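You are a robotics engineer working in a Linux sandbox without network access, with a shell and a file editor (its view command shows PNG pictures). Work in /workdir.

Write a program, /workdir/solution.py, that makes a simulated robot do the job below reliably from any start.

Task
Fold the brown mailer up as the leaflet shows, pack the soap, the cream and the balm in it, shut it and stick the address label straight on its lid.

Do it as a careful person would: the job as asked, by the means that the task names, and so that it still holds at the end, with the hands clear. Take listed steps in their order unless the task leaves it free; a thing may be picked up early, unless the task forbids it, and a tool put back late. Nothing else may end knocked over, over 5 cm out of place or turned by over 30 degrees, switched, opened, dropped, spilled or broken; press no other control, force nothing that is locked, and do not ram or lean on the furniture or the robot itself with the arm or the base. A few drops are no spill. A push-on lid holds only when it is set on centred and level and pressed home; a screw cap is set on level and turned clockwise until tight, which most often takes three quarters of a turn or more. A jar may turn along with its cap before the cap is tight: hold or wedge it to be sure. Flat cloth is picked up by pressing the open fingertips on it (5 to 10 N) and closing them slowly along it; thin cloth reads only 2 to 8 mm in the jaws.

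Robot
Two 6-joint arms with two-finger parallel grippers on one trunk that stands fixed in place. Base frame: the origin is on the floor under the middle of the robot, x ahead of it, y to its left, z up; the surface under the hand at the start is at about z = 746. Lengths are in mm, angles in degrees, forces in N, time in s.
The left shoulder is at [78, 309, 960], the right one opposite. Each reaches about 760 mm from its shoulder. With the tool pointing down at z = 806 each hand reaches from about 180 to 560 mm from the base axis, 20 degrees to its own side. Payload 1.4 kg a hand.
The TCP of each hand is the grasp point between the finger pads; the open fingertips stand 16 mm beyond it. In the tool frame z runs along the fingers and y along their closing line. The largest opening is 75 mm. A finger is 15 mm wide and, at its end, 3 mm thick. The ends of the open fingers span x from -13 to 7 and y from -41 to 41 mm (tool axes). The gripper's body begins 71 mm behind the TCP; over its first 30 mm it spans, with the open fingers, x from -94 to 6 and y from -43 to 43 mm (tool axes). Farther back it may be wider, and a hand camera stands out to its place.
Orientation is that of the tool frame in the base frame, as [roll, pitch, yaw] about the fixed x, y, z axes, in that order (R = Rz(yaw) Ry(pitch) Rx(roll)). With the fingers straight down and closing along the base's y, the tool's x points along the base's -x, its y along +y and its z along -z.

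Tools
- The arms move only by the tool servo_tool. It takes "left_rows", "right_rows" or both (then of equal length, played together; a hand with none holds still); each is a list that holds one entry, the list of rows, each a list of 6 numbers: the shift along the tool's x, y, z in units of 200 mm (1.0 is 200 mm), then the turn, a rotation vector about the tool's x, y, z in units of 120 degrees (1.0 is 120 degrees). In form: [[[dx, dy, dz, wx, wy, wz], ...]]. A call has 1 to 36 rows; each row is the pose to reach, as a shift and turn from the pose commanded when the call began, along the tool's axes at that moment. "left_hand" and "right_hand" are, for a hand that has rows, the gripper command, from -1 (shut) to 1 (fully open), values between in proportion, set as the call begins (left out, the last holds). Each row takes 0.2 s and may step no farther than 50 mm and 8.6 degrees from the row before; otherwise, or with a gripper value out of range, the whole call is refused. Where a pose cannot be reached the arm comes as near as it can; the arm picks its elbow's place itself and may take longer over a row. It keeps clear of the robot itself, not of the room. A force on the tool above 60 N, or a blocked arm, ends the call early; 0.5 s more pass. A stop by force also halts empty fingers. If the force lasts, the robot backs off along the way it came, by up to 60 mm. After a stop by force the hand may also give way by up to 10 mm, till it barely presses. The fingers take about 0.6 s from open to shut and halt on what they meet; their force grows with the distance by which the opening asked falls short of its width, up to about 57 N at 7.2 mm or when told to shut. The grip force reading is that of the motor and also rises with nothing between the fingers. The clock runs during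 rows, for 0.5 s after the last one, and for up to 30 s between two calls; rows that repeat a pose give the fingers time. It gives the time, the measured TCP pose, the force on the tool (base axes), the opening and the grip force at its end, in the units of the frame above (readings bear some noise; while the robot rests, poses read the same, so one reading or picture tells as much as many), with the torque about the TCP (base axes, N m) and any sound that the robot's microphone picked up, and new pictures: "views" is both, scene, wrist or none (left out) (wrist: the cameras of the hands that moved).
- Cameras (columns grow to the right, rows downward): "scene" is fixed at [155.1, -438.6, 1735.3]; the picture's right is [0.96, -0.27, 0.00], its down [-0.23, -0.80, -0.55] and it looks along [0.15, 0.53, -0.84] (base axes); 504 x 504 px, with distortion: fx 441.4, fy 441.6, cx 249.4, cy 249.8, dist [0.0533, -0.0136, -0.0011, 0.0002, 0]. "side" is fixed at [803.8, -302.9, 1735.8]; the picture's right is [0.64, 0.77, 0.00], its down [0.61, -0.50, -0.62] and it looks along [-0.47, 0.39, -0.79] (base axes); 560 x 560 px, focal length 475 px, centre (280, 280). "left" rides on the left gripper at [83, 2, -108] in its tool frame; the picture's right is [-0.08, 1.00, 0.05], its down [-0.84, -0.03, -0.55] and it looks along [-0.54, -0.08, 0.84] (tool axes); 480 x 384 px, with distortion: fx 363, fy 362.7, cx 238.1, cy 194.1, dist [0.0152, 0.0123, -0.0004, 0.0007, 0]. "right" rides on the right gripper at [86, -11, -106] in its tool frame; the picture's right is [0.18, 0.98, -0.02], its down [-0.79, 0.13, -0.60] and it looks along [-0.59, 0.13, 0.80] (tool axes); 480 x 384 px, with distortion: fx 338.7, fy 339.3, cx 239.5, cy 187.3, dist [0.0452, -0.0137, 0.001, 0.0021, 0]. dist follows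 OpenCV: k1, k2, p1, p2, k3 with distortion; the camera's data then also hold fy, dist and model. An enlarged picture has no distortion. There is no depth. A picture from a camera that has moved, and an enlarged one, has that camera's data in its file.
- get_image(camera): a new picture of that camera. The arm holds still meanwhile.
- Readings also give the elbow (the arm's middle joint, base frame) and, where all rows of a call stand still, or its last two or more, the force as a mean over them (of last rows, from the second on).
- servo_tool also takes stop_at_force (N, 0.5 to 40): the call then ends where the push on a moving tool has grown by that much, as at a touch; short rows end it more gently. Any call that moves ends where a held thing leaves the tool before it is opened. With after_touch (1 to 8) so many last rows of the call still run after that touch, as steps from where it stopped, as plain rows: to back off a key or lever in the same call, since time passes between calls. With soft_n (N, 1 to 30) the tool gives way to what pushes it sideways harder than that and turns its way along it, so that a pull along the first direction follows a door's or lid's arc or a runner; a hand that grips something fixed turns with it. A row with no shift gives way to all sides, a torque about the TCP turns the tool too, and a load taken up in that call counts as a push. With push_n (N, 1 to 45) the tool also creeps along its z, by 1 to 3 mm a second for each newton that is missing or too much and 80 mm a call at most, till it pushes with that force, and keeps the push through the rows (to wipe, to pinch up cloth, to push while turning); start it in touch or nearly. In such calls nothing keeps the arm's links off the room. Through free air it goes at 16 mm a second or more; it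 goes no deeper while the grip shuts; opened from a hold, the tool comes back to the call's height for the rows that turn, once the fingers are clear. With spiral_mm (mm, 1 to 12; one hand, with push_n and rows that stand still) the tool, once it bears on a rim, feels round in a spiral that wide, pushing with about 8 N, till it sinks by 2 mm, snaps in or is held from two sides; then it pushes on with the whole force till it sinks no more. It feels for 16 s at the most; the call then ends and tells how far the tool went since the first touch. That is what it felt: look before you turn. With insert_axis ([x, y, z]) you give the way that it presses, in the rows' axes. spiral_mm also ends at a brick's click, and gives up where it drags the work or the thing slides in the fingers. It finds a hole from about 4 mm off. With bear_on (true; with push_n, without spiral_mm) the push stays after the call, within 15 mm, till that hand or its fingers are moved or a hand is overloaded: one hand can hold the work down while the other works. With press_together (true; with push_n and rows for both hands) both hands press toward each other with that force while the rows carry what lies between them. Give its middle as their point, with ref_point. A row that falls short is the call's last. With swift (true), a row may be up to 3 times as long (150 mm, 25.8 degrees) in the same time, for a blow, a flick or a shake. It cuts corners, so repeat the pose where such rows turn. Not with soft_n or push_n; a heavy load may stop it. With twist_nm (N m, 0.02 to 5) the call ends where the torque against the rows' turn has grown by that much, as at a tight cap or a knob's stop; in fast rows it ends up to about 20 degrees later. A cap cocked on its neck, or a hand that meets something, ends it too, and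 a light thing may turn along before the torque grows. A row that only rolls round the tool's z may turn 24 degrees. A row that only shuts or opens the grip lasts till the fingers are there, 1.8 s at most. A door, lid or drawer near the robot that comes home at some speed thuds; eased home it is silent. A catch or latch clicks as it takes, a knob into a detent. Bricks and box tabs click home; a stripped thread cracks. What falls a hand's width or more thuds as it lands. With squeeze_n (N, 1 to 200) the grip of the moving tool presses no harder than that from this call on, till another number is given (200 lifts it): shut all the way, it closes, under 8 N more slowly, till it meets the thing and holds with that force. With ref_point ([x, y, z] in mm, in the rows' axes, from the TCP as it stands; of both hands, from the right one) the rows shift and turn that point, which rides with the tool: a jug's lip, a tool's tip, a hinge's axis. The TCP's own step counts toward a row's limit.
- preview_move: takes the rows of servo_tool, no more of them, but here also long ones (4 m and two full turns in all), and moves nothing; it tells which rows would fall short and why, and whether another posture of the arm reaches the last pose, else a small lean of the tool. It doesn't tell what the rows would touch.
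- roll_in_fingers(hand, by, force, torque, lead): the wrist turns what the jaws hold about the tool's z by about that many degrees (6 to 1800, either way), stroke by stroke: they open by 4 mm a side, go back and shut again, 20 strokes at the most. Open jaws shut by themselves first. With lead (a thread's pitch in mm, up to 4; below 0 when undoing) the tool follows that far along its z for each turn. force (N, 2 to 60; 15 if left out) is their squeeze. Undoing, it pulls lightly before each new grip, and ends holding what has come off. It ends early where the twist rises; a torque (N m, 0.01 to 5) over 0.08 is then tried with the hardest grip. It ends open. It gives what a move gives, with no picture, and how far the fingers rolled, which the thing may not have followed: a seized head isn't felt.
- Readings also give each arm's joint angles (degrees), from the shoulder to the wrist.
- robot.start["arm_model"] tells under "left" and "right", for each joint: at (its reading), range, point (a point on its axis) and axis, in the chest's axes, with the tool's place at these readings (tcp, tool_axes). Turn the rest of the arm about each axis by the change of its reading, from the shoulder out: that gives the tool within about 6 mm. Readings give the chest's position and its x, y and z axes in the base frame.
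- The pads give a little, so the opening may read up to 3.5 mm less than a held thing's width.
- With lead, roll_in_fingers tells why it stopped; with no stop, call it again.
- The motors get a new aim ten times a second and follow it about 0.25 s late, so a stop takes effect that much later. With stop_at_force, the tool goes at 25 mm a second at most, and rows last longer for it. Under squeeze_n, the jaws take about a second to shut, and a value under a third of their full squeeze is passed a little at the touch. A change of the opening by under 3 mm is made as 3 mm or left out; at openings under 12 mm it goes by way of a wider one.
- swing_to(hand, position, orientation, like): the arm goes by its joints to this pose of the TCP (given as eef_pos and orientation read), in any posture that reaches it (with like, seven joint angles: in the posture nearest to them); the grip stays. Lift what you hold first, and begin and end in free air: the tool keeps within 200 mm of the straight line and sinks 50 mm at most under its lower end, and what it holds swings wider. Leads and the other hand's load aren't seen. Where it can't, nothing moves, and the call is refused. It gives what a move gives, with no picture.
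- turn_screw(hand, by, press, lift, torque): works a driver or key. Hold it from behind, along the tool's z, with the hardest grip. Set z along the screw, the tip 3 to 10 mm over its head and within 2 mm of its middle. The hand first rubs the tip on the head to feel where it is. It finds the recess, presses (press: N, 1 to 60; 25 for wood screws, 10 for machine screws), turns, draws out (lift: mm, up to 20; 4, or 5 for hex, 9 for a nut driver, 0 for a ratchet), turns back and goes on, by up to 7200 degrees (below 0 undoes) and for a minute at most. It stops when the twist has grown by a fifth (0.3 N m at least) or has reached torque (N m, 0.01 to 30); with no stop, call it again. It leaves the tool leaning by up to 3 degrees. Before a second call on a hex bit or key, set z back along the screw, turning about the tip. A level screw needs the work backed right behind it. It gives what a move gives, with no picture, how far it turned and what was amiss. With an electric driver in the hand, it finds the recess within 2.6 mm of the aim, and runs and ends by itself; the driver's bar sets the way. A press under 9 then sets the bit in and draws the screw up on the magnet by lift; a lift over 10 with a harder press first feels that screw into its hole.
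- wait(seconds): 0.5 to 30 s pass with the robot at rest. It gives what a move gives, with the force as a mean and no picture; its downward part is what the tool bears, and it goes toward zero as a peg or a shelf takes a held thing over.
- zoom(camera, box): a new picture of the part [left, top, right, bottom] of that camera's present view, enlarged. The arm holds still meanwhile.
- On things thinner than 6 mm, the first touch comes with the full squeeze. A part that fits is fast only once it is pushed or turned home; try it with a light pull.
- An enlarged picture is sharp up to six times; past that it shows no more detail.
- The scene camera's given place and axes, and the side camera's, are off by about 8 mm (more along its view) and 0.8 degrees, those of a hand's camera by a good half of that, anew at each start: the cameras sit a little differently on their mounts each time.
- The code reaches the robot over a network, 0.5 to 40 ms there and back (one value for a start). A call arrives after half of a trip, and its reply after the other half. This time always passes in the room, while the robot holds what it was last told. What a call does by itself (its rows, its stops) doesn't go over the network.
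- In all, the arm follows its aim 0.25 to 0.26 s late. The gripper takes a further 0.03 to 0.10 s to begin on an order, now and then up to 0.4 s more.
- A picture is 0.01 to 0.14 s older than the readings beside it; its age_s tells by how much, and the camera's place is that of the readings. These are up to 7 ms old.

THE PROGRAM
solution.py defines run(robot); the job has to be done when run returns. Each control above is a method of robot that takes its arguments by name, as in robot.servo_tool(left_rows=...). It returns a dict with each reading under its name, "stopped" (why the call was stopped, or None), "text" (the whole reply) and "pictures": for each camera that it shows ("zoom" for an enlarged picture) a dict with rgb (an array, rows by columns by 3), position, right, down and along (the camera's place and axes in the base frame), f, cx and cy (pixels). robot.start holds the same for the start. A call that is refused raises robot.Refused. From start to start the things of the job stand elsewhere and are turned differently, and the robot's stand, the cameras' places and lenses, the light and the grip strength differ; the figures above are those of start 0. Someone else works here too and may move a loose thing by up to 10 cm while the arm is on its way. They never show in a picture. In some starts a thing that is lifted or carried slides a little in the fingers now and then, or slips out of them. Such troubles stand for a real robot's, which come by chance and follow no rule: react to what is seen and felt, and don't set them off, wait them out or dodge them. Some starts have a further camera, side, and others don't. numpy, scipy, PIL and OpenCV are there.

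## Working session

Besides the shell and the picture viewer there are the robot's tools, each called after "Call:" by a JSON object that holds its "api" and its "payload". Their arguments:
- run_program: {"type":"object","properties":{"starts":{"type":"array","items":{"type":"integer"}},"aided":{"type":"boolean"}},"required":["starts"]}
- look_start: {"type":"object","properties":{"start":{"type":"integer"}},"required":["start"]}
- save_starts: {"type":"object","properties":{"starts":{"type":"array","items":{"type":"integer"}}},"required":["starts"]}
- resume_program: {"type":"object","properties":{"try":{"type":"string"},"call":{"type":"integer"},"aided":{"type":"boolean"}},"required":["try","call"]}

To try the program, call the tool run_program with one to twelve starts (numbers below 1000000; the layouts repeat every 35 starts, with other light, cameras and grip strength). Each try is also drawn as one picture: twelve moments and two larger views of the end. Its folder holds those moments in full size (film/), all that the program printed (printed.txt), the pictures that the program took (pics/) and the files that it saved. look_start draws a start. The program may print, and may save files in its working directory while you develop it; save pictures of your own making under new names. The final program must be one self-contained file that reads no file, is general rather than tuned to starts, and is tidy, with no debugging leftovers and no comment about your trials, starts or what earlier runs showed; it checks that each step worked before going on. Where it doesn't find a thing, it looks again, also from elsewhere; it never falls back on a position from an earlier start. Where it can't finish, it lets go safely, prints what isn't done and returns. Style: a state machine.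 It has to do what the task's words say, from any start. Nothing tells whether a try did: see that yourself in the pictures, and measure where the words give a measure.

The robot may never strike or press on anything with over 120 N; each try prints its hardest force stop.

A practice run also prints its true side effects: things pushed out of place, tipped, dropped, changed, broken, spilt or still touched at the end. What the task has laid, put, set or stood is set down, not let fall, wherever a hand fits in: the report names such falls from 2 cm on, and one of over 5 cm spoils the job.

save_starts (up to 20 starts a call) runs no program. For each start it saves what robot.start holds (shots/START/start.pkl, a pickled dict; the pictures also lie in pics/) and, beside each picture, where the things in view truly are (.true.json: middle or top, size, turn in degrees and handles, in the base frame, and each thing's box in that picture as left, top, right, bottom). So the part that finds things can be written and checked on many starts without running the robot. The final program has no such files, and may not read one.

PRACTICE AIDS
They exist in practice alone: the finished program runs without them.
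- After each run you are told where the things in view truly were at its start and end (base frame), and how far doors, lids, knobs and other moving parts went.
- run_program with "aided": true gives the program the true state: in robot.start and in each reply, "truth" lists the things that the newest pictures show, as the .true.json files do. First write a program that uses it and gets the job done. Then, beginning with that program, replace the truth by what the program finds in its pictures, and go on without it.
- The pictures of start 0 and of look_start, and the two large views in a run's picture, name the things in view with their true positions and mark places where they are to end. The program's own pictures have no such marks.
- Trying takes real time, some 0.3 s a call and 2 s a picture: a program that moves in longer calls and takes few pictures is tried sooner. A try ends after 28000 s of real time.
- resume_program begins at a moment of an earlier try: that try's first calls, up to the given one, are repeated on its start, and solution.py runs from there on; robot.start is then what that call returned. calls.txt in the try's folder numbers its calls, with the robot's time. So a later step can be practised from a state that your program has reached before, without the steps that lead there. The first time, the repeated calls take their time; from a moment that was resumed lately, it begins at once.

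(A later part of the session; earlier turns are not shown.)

```bash
cd /workdir; cat > src/j_pack.py <<'E'
from i_sides import *  # DEV


# ---------------------------------------------------------------- the goods

SQUEEZE = {"cream": 4, "balm": 4, "soap": 7}
# Each lies across the box: how far back, and how the hand is rolled to clear the walls and the lid.
BERTHS = {"cream": (14, -8), "balm": (-18, -1), "soap": (-4, -6)}
GRIP_HEIGHT = 6
# What a hand carries: the poses that would put it back, and how it is held.
Burden = namedtuple("Burden", "way_back grip")


class Packer(SideFolder):

    def pick(self, name):
        """Take a carton across its width, slowly and lightly."""
        hand, arm, carton = "left", self.arms["left"], self.goods[name]
        width = 2 * carton.half[1]
        opening = min(width + 18, 75)

        def at(flip, lean, roll):
            axes = rot(EX, roll) @ rot(EY, lean) @ leaning(0, 0, 0)
            return carton.place @ placed(0, 0, flip) @ tip_pose((0, 0, GRIP_HEIGHT - carton.half[2]), axes)

        options = [(abs(b - 20) / 60 + abs(r) / 15, (f, b, r))
                   for f in (0, 180) for b in range(5, 51, 5) for r in range(-24, 25, 6)]
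        del self.obstacles[name]
        try:
            flip, lean, roll = self.choose(hand, options, [(at, self.angles, opening)])
        finally:
            self.obstacles[name] = carton
        pose = at(flip, lean, roll)
        above = self.within_reach(hand, shifted(backed(pose, 25), 15 * EZ))
        self.go(hand, above, opening, [pose], 40)
        self.rig.grip(hand, 0, 9, squeeze_n=SQUEEZE[name])
        st(self, "gripped " + name, hand); note(lab(name))  # TRACE
        if abs(arm.opening - width) > 2 + width / 2:
            self.rig.line(hand, [pose, pose, above], 60, opening)
            raise Failure(f"the {name} is not in the fingers")
        del self.obstacles[name]
        reach = carton.half[0] - carton.half[1]
        arm.load = [(*p, np.hypot(*carton.half[1:]) + 3)
                    for p in apply(inv(pose) @ carton.place, np.linspace(-reach * EX, reach * EX, 4))]
        self.burdens[hand] = Burden([above, pose], lean)
        self.rig.line(hand, [above], 60)
        self.check_carton(name)

    def check_carton(self, name):
        if self.arms["left"].opening < 10:
            self.unload("left", 0)
            raise Failure(f"the {name} has slipped out of the fingers")

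    def unload(self, hand, opening):
        del self.burdens[hand]
        self.arms[hand].load = []
        self.rig.grip(hand, opening, 3, squeeze_n=200)

    def put_back(self, hand):
        above, pose = self.burdens[hand].way_back
        self.go(hand, above, None, [pose], 40)
        self.unload(hand, self.arms[hand].opening + 14)
        self.rig.line(hand, [above], 60)

    def stow(self, name):
        """Set the carton down in the box. The soap lies on the other two."""
        hand, arm = "left", self.arms["left"]
        floor = THICK + (name == "soap") * CARTON_HEIGHT
        u, roll = BERTHS[name]
        axes = rot(EX, roll) @ rot(EY, self.burdens[hand].grip) @ leaning(0, 0, 0)
        pose = self.place @ placed(u, 0, 90) @ tip_pose((0, 0, floor + GRIP_HEIGHT), axes)
        above = shifted(pose, (HEIGHT + 30 - floor) * (EZ + math.tan(math.radians(roll)) * self.place[:3, 0]))
        self.go(hand, above, None, [above] * 6)
        st(self, "above", hand); note(lab(name))  # TRACE
        self.check_carton(name)
        self.shove(hand, [shifted(pose, 10 * EZ), pose, pose, pose], [-k * EZ for k in (0, 0, 1.5, 1.5)], 50)
        st(self, "down", hand); note(lab(name))  # TRACE
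        if arm.pose[2, 3] > pose[2, 3] + 16:
            self.rig.line(hand, [above], 80)
            raise Failure(f"the {name} does not go down into the box")
        self.unload(hand, arm.opening + 7)
        self.rig.line(hand, [above], 80)
        st(self, "out", hand); note(lab(name))  # TRACE
E
python3 - <<'E'
import sys; sys.path.insert(0,'tools')
from ed import *
sub('e_survey','''        self.packed, self.label = [], None
''','''        self.goods, self.packed, self.burdens, self.label = {}, [], {}, None
''')
between('g_sight','def fit_carton(','def fit_board(','''def fit_carton(view, tint, name, floor=BOARD):
    """The carton, flat or on its side, whose outline matches a patch of its colour, if one shows whole."""
    clear = cv2.erode(view.free, np.ones((5, 5)), borderValue=0)
    ways = np.array([polar(1, a) for a in range(0, 360, 10)]).T
    length, broad = CARTONS[name]
    for hull in patches(coloured(view, tint, name), 9):
        if sample(clear, hull).min() < 0.99:
            continue
        for width, height in ((broad, CARTON_HEIGHT), (CARTON_HEIGHT, broad)):
            def carton(x):
                return Block(placed(*x[:3], floor + height / 2), vec(*x[3:], height) / 2)

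            flat = view.on_plane(hull, view.pose, floor + height / 2)
            middle, size, yaw = cv2.minAreaRect(flat[:, :2].astype(np.float32))
            reach = (hull @ ways).max(0) + 1.3
            fit = least_squares(lambda x: (view.project(corners(carton(x)), view.pose) @ ways).max(0) - reach,
                                np.r_[middle, yaw + 90 * (size[1] > size[0]), length, width], loss="soft_l1", max_nfev=30)
            if (np.abs(fit.x[3:] - (length, width)) < 3 + 0.15 * vec(length, width)).all() and fit.fun.std() < 2:
                return carton(fit.x)
    return None


''')
between('g_sight','    def find_cartons(','    def find_board(','''    def find_cartons(self, names, spots):
        missing, tint, board = set(names), self.arms["left"].tint, self.obstacles.get("board")
        for view in self.views("left", spots):
            for name in set(CARTONS) - set(self.packed):
                carton = fit_carton(view, tint, name)
                if carton and board and box_distance(carton.place[:3, 3] * (1, 1, 0), *board) > 10:
                    carton = fit_carton(view, tint, name, 0)
                if carton:
                    self.goods[name] = self.obstacles[name] = carton
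                    missing.discard(name)
                    check(self, name, carton)  # TRACE
            if not missing:
                return
        raise Failure(f"the {' and the '.join(sorted(missing))} cannot be found")

    def lies_inside(self, name):
        """Whether a look into the open box shows this carton."""
        inside = Block(self.place @ frame(p=(0, 0, HEIGHT / 2)), vec(DEPTH, WIDTH, HEIGHT / 2))
        spots = [(corners(inside), self.place[:3, :3] @ way, 330) for way in ((-0.25, 0.1, 1), (0, 0.4, 1))]
        for view in self.views("left", spots):
            px = np.argwhere(coloured(view, self.arms["left"].tint, name))[:, ::-1].astype(float)
            points = view.on_plane(px, view.pose, HEIGHT / 2) if len(px) else np.zeros((0, 3))
            distances = np.linalg.norm(points - view.pose[:3, 3], axis=1)[box_distance(points, *inside) < 5]
            note("inside", name, ((distances / view.f[0]) ** 2).sum() / CARTONS[name].prod())  # TRACE
            if ((distances / view.f[0]) ** 2).sum() > 0.2 * CARTONS[name].prod():
                return True
        return False

''')
sub('g_sight','cartons = [self.obstacles[name] for name in CARTONS]','cartons = list(self.goods.values())')
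between('n_job','    def run(self):','    def crowding(','''    def run(self):
        while self.state != ("done",) and self.visits[self.state] < self.TRIES:
            if enter(self): return  # TRACE
            self.visits[self.state] += 1
            try:
                if self.shaken and self.state != ("survey",):
                    free = [hand for hand in HANDS if hand not in self.burdens]
                    self.look(free[self.visits[self.state] % len(free)], "back", "lid")
                self.state = getattr(self, "state_" + self.state[0])(*self.state[1:])
            except (Failure, self.rig.robot.Refused) as trouble:
                print(f"{' '.join(self.state)}: {trouble}")
                if failed(self, trouble): return  # TRACE
                self.let_go()
        for hand in list(self.burdens):
            self.attempt(self.put_back, hand)
        self.let_go()
        if self.state != ("done",):
            self.flaws.append(f"the step '{' '.join(self.state)}' and all that follows it")
        print("Not done: " + "; ".join(self.flaws) if self.flaws else "The mailer is packed, shut and labelled.")

    def attempt(self, step, *args, **options):
        try:
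            step(*args, **options)
        except (Failure, self.rig.robot.Refused) as trouble:
            print(f"letting go: {trouble}")

    def let_go(self):
        """Free the hands of the mailer and draw them back. What they carry stays in them."""
        for hand in sorted(HANDS, key=lambda h: h in self.holds):
            self.attempt(self.release, hand)
            if hand not in self.burdens:
                self.attempt(self.rig.grip, hand, max(self.arms[hand].opening + 8, 26), squeeze_n=200)
            self.attempt(self.park, hand)
        self.angles.update(bottom=0.0, front=self.angles["front"] + self.angles["bottom"])
        self.shaken = True

''')
sub('n_job','        self.nearest = 0.0\n','        self.nearest, self.flaws = 0.0, []\n')
sub('n_job','return "pack", "cream"','return "pick", "cream"')
between('n_job','    def state_pack(','    def state_face(','''    def state_pick(self, name):
        if self.visits[self.state] > 1 and self.lies_inside(name):
            return "packed", name
        last = self.goods[name]
        way = [Block(blend(last.place, self.place, k), vec(90, 90, 0)) for k in (0.4, 0.75, 1)]
        self.find_cartons([name], self.around(last, 260) + [self.around(b, 440)[0] for b in way] + self.beside("left"))
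        if steps_between(last.place, self.goods[name].place, 30, 360) > 1:
            self.find_cartons([name], self.around(self.goods[name], 260))
        self.rig.heard = ""
        self.pick(name)
        if "crack" in self.rig.heard:
            self.flaws.append(f"the carton of the {name} has been dented")
        return "stow", name

    def state_stow(self, name):
        if "left" in self.burdens:
            self.stow(name)
            self.look("left", "back")
        return "packed" if self.lies_inside(name) else "pick", name

    def state_packed(self, name):
        self.packed.append(name)
        self.obstacles.pop(name, None)
        rest = [n for n in CARTONS if n not in self.packed]
        return ("pick", rest[0]) if rest else ("face",)

''')
sub('n_job','            return "label",\n','            return "peel",\n')
between('n_job','    def state_label(','def run(robot)','''    def state_peel(self):
        self.find_label(self.around(self.label, 230) + self.beside("right"))
        del self.obstacles["label"]
        grip, take_tilt, lay_tilt, turn = self.plan_label()
        if turn:
            self.slide(vec(DEPTH + 11, 70, 50), 14 * EX, [self.place @ placed(0, 0, turn)])
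            self.park("left")
            self.look("right", "lid")
            return self.state
        self.take_label(grip, take_tilt, lay_tilt)
        return "stick",

    def state_stick(self):
        if "right" in self.burdens:
            self.look("left", "lid")
            self.stick_label()
        return ("rub",) if self.label_on_lid() is not None else ("peel",)

    def state_rub(self):
        self.rub_label()
        self.look("right", "lid")
        off = self.label_on_lid()
        note("label off", off, lab(), lab("brown mailer"), tr("lid"))  # TRACE
        if off is None or np.hypot(*off[:2]) > 15 or abs(off[5]) > 6:
            self.flaws.append("the label is not straight in the middle of the lid")
        if self.angles["lid"] + self.angles["back"] < 174:
            self.flaws.append("the lid has come up again")
        return "done",


''')
between('m_label','    def take_label(','    def lay_label(','''    def take_label(self, grip, tilt, lay_tilt):
        """Lift the free end on the lower finger, pinch it and peel the label off."""
        hand, opening = "right", 28
        before, *under = (self.at_feeder(*grip, tilt, opening, *k) for k in ((10, -11), (-8, -11), (-9, 3)))
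        self.go(hand, before, opening, under, 40)
        self.rig.grip(hand, 0, 4)
        st(self, "label pinched", hand); self.rig.picture("right")  # TRACE
        tip = vec(-9, 3) + polar(opening / 2, 180 - tilt)
        peeled = [self.at_feeder(*grip, tilt, 0, *(tip + k)) for k in ((-29, 71), (-35, 110))]
        length = 2 * self.label.half[0] + tip[0] + 0.2 * tip[1]
        self.burdens[hand] = Burden([peeled[-1], self.at_feeder(*grip, tilt, 0, *tip)], (grip, lay_tilt, length))
        self.rig.line(hand, peeled, 40)
        self.rig.picture("right")  # TRACE

''')
sub('m_label','''        st(self, "over lid", "right"); note(lab())  # TRACE''','''        st(self, "over lid", "right"); note(lab()); self.rig.picture("right"); self.rig.picture("left"); shots(self, apply(self.place, (0, 0, 110)), 110)  # TRACE''')
between('m_label','    def dab(',None,'''    def stick_label(self):
        """Lay the label down; the left hand pins it while the right one lets go."""
        grip, tilt, length = self.burdens["right"].grip
        self.park("left")
        self.lay_label(grip, tilt, length)
        shots(self, apply(self.place, (0, 0, 60)))  # TRACE
        pin, = self.plan("left", [self.on_top(44, 14)], lambda t: 2 * t[:, 2, 2] + t[:, 0, 0] / 2)
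        self.go("left", shifted(pin, 20 * EZ), 0, [pin], 40)
        self.rig.press("left", -7 * EZ)
        del self.burdens["right"]
        self.rig.play({"right": [self.at_lid(*grip, tilt, length - 3, 17, w) for w in (8, 20, 20)]}, {"right": 20})
        self.rig.line("right", [self.at_lid(*grip, tilt, length + out, up, 20) for out, up in ((10, 14), (28, 14))], 25)
        st(self, "released", "right"); note(lab()); shots(self, apply(self.place, (0, 0, 60)))  # TRACE
        self.lift_off("left")
        for hand in HANDS:
            self.park(hand)

    def rub_label(self):
        """Press the label on with both left fingertips, from one end to the other."""
        opening = 46
        self.park("right")
        turns = np.array([leaning(h, t, s) for h in range(0, 181, 30) for t in range(0, 36, 7) for s in (0, 160, 180, 200)])
        poses = self.plan("left", [self.on_top(u, 0) for u in np.linspace(48, -48, 8)], opening=opening, turns=turns)
        self.go("left", shifted(poses[0], 25 * EZ), opening)
        for pose in poses:
            self.shove("left", [shifted(self.arms["left"].goal, 5 * EZ), shifted(pose, 7 * EZ)] + [pose] * 3,
                       [-k * EZ for k in (0, 0, 0, 5, 9)], 50)
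        self.lift_off("left")
        self.park("left")

    def label_on_lid(self):
        """How far the label lies from the lid's middle, or None if it does not show there."""
        top = self.place @ frame(p=(0, 0, HEIGHT + 2))
        for view in self.views("right", self.around(Block(top, LABEL), 260)):
            label = fit_label(view, self.arms["right"].tint, top[2, 3])
            if label:
                off = gap(top, label.place)
                note("label seen", off, lab())  # TRACE
                if np.hypot(*off[:2]) < WIDTH:
                    return np.r_[off[:5], wrap(off[5], 180)]
        return None
''')
sub('z_dev',"    if isinstance(o, Block): return ('@@', *o)\n","    if isinstance(o, Block): return ('@@', *o)\n    if isinstance(o, Burden): return ('@#', *o)\n")
sub('z_dev',"def _thaw(o):\n","def _thaw(o):\n    if isinstance(o, tuple) and len(o) == 3 and isinstance(o[0], str) and o[0] == '@#': return Burden(*o[1:])\n")
sub('z_dev',"shaken=False, walls","shaken=False, burdens={}, flaws=[], goods={n: b for n, b in job.obstacles.items() if n in CARTONS}, walls")
E
grep -n "namedtuple\|^import\|^from" src/a_kin.py src/b_*.py src/d_plan.py | head -20; cat tools/mock.py
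```

```text
src/a_kin.py:1:import math
src/a_kin.py:2:import re
src/a_kin.py:3:from collections import Counter, namedtuple
src/a_kin.py:5:import cv2
src/a_kin.py:6:import numpy as np
src/a_kin.py:7:from scipy import ndimage
src/a_kin.py:8:from scipy.optimize import least_squares
src/a_kin.py:9:from scipy.spatial.transform import Rotation
src/b_card.py:1:from a_kin import *  # DEV
src/b_fit.py:1:from b_card import *  # DEV
src/d_plan.py:1:from c_rig import *  # DEV
src/d_plan.py:35:Block = namedtuple("Block", "place half")
"""dry run of solution.py with an ideal fake robot (no physics); pictures are those of the start"""
import sys,pickle,os,numpy as np
from scipy.spatial.transform import Rotation
g={'__name__':'sol'}; exec(compile(open('/workdir/solution.py').read(),'solution.py','exec'),g)
def width():
    f=sys._getframe()
    while f:
        n=f.f_code.co_name
        if n in('take_side','roll_flap'): return 8.6
        if n=='pick': return f.f_locals.get('width',30)
        f=f.f_back
    return 2
class R:
    Refused=RuntimeError
    def __init__(s,n):
        s.start=pickle.load(open(f'/workdir/shots/{n}/start.pkl','rb')); s.r={k:v for k,v in s.start.items() if k not in('pictures','arm_model')}; s.r['pictures']={}; s.first=True
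    def servo_tool(s,**k):
        job=g['DEV']['job']; n=0
        for h,a in job.arms.items():
            if s.first: s.r[h+'_grip_width']=a.opening
            if h+'_rows' in k:
                rows=np.array(k[h+'_rows'][0]); n=len(rows); assert n<=36
                rows=np.r_[np.zeros((1,6)),rows]; m=3 if k.get('swift') else 1
                assert np.linalg.norm(np.diff(rows[:,:3],axis=0),axis=1).max()*200<=50*m,'step'
                Q=Rotation.from_rotvec(rows[:,3:]*120,degrees=True); assert np.degrees((Q[:-1].inv()*Q[1:]).magnitude().max())<=8.6*m,'turn'
            T=a.chain.links(a.wanted)[0]; s.r[h+'_eef_pos']=list(T[:3,3]); s.r[h+'_orientation']=list(Rotation.from_matrix(T[:3,:3]).as_euler('xyz',degrees=True))
            s.r[h+'_joint angles']=list(np.insert(a.wanted,2,0))
            if h+'_hand' in k: s.r[h+'_grip_width']=max(width(),37.5*(k[h+'_hand']+1))
        s.first=False; s.r['clock']+=.2*n+.55
        return dict(s.r,**({'sound':'click, click'} if k.get('squeeze_n')==200 else {}))
    def preview_move(s,**k): print('p',end='',flush=True); return dict(text='')
    def wait(s,seconds): return dict(s.r)
    def get_image(s,camera): return dict(stopped=None,pictures={camera:s.start['pictures'][camera]})
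    def zoom(s,camera,box): return dict(stopped=None,pictures={'zoom':s.start['pictures'][camera]})
os.makedirs(D:='/tmp/mock/'+(sys.argv+['0'])[1],exist_ok=True); os.chdir(D)
g['MOCK']=True; g['Bench'].calibrate=lambda s,h:None
N=int(sys.argv[1]) if len(sys.argv)>1 else 0
import glob,json
T={t['name']:t for f in glob.glob(f'/workdir/shots/{N}/pics/*.true.json') for t in json.load(open(f))['things']}
P=lambda n,z,turn=0:g['placed'](*T[n]['centre'][:2],g['wrap'](T[n]['yaw']+turn),z)
def fb(s): s.place=P('brown mailer',0,90); return True
g['Bench'].find_blank=fb
g['fit_carton']=lambda v,t,n,*a:g['Block'](P(n,15),np.array(T[n]['size'])/2)
def fbd(v,cs):
    if 'order board' in T: return g['Block'](P('order board',0),np.r_[np.array(T['order board']['size'][:2])/2,2])
    a,b=(np.array(T[n]['centre'][:2]) for n in('soap','balm')); return g['Block'](g['placed'](*(a+b)/2,np.degrees(np.arctan2(*(a-b)[::-1]))),np.array([136,75,2.]))
g['fit_board']=fbd
g['fit_label']=lambda v,t,z:g['Block'](P('address label',75,90) if z>70 else g['shifted'](g['DEV']['job'].place,(0,0,z)),g['LABEL'])
g['fit_leaflet']=lambda v,t,b:g['Block'](g['placed'](max(b+110,T['brown mailer']['centre'][0]+275,680)+100,0,0),np.array([100,300,220]))
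g['Sighting'].__init__=lambda s,v,d:None
g['Estimate'].fit=lambda s:(setattr(s,'sound',True),s)[1]; g['Estimate'].share=g['Estimate'].merit=lambda s:0.9
g['run'](R(N)); print(open('notes.txt').read())
```

```bash
cd /workdir; python3 - <<'E'
import sys; sys.path.insert(0,'tools')
from ed import *
sub('/workdir/tools/mock.py',"g['run'](R(N))","_li=g['Looker'].lies_inside\ndef li(s,n):\n    if s.arms['left'].tint is None: s.arms['left'].tint=np.zeros(3)\n    _li(s,n); return s.state[0]=='stow'\ng['Looker'].lies_inside=li\ng['run'](R(N))")
sub('/workdir/tools/mock.py',"if n=='pick': return f.f_locals.get('width',30)","if n=='pick': return f.f_locals.get('width',30)")
E
export OMP_NUM_THREADS=1; cat > exp/job.py <<'E'
def main(robot):
    DEV['patience']=2; job=revive(Job,robot); job.run()
E
tools/bm job "" 31 30 | cut -c1-200
```

```text
[290 568s] choose right (50, 35, 85) [0. 0. 0.]
[299 587s] look [0. 0. 0.] 90%/1  tuck 47(99)   0s
[299 587s] == CHECKPOINT lid TRUE 
[299 587s] choose right (35,) [0. 0.]
[305 599s] plan left ['74/66/162', '74/66/162'] [0.  0.4]
[305 599s] search left 3 [-4.5  8.2] [10  7]
[323 625s] click, click TRUE 
[324 626s] click, click TRUE 
[328 629s] TRUE 
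[331 636s] look [0. 0. 0.] 90%/1  lid 90(99) tuck 90(99)   0s
[331 636s] == CHECKPOINT peel TRUE 
[333 640s] found address label [ 374. -398.   75.] 9.00 [114.  76.   0.]
[333 640s] label plan (-1, 0) 50 55 30 3.22
[333 640s] slide left 90/8/180 0.15
[334 644s] slide right -150/16/-90 0.00
[346 662s] look [0. 0. 0.] 90%/1     0s
[348 665s] found address label [ 374. -398.   75.] 9.00 [114.  76.   0.]
[348 665s] label plan (-1, 0) 50 55 0 0.42
[353 677s] == CHECKPOINT stick TRUE 
[355 680s] look [0. 0. 0.] 90%/1     0s
[365 690s] plan left ['180/11/144'] [0.3]
[377 709s] label seen [0. 0. 0. 0. 0. 0.] 
[377 709s] == CHECKPOINT rub TRUE 
[378 712s] plan left ['180/21/180', '180/21/180', '180/21/180', '180/21/180', '180/21/180', '180/21/180', '180/21/180', '180/21/180'] [0.3 0.3 0.3 0.3 0.3 0.3 0.3 0.2]
[392 738s] look [0. 0. 0.] 90%/1     0s
[394 741s] label seen [0. 0. 0. 0. 0. 0.] 
[394 741s] label off [0. 0. 0. 0. 0. 0.]   TRUE 
[395 742s] !! {'sound': 'click, click'}
[397 744s] !! {'sound': 'click, click'}
[398 747s] wall 31 cpu 31
```

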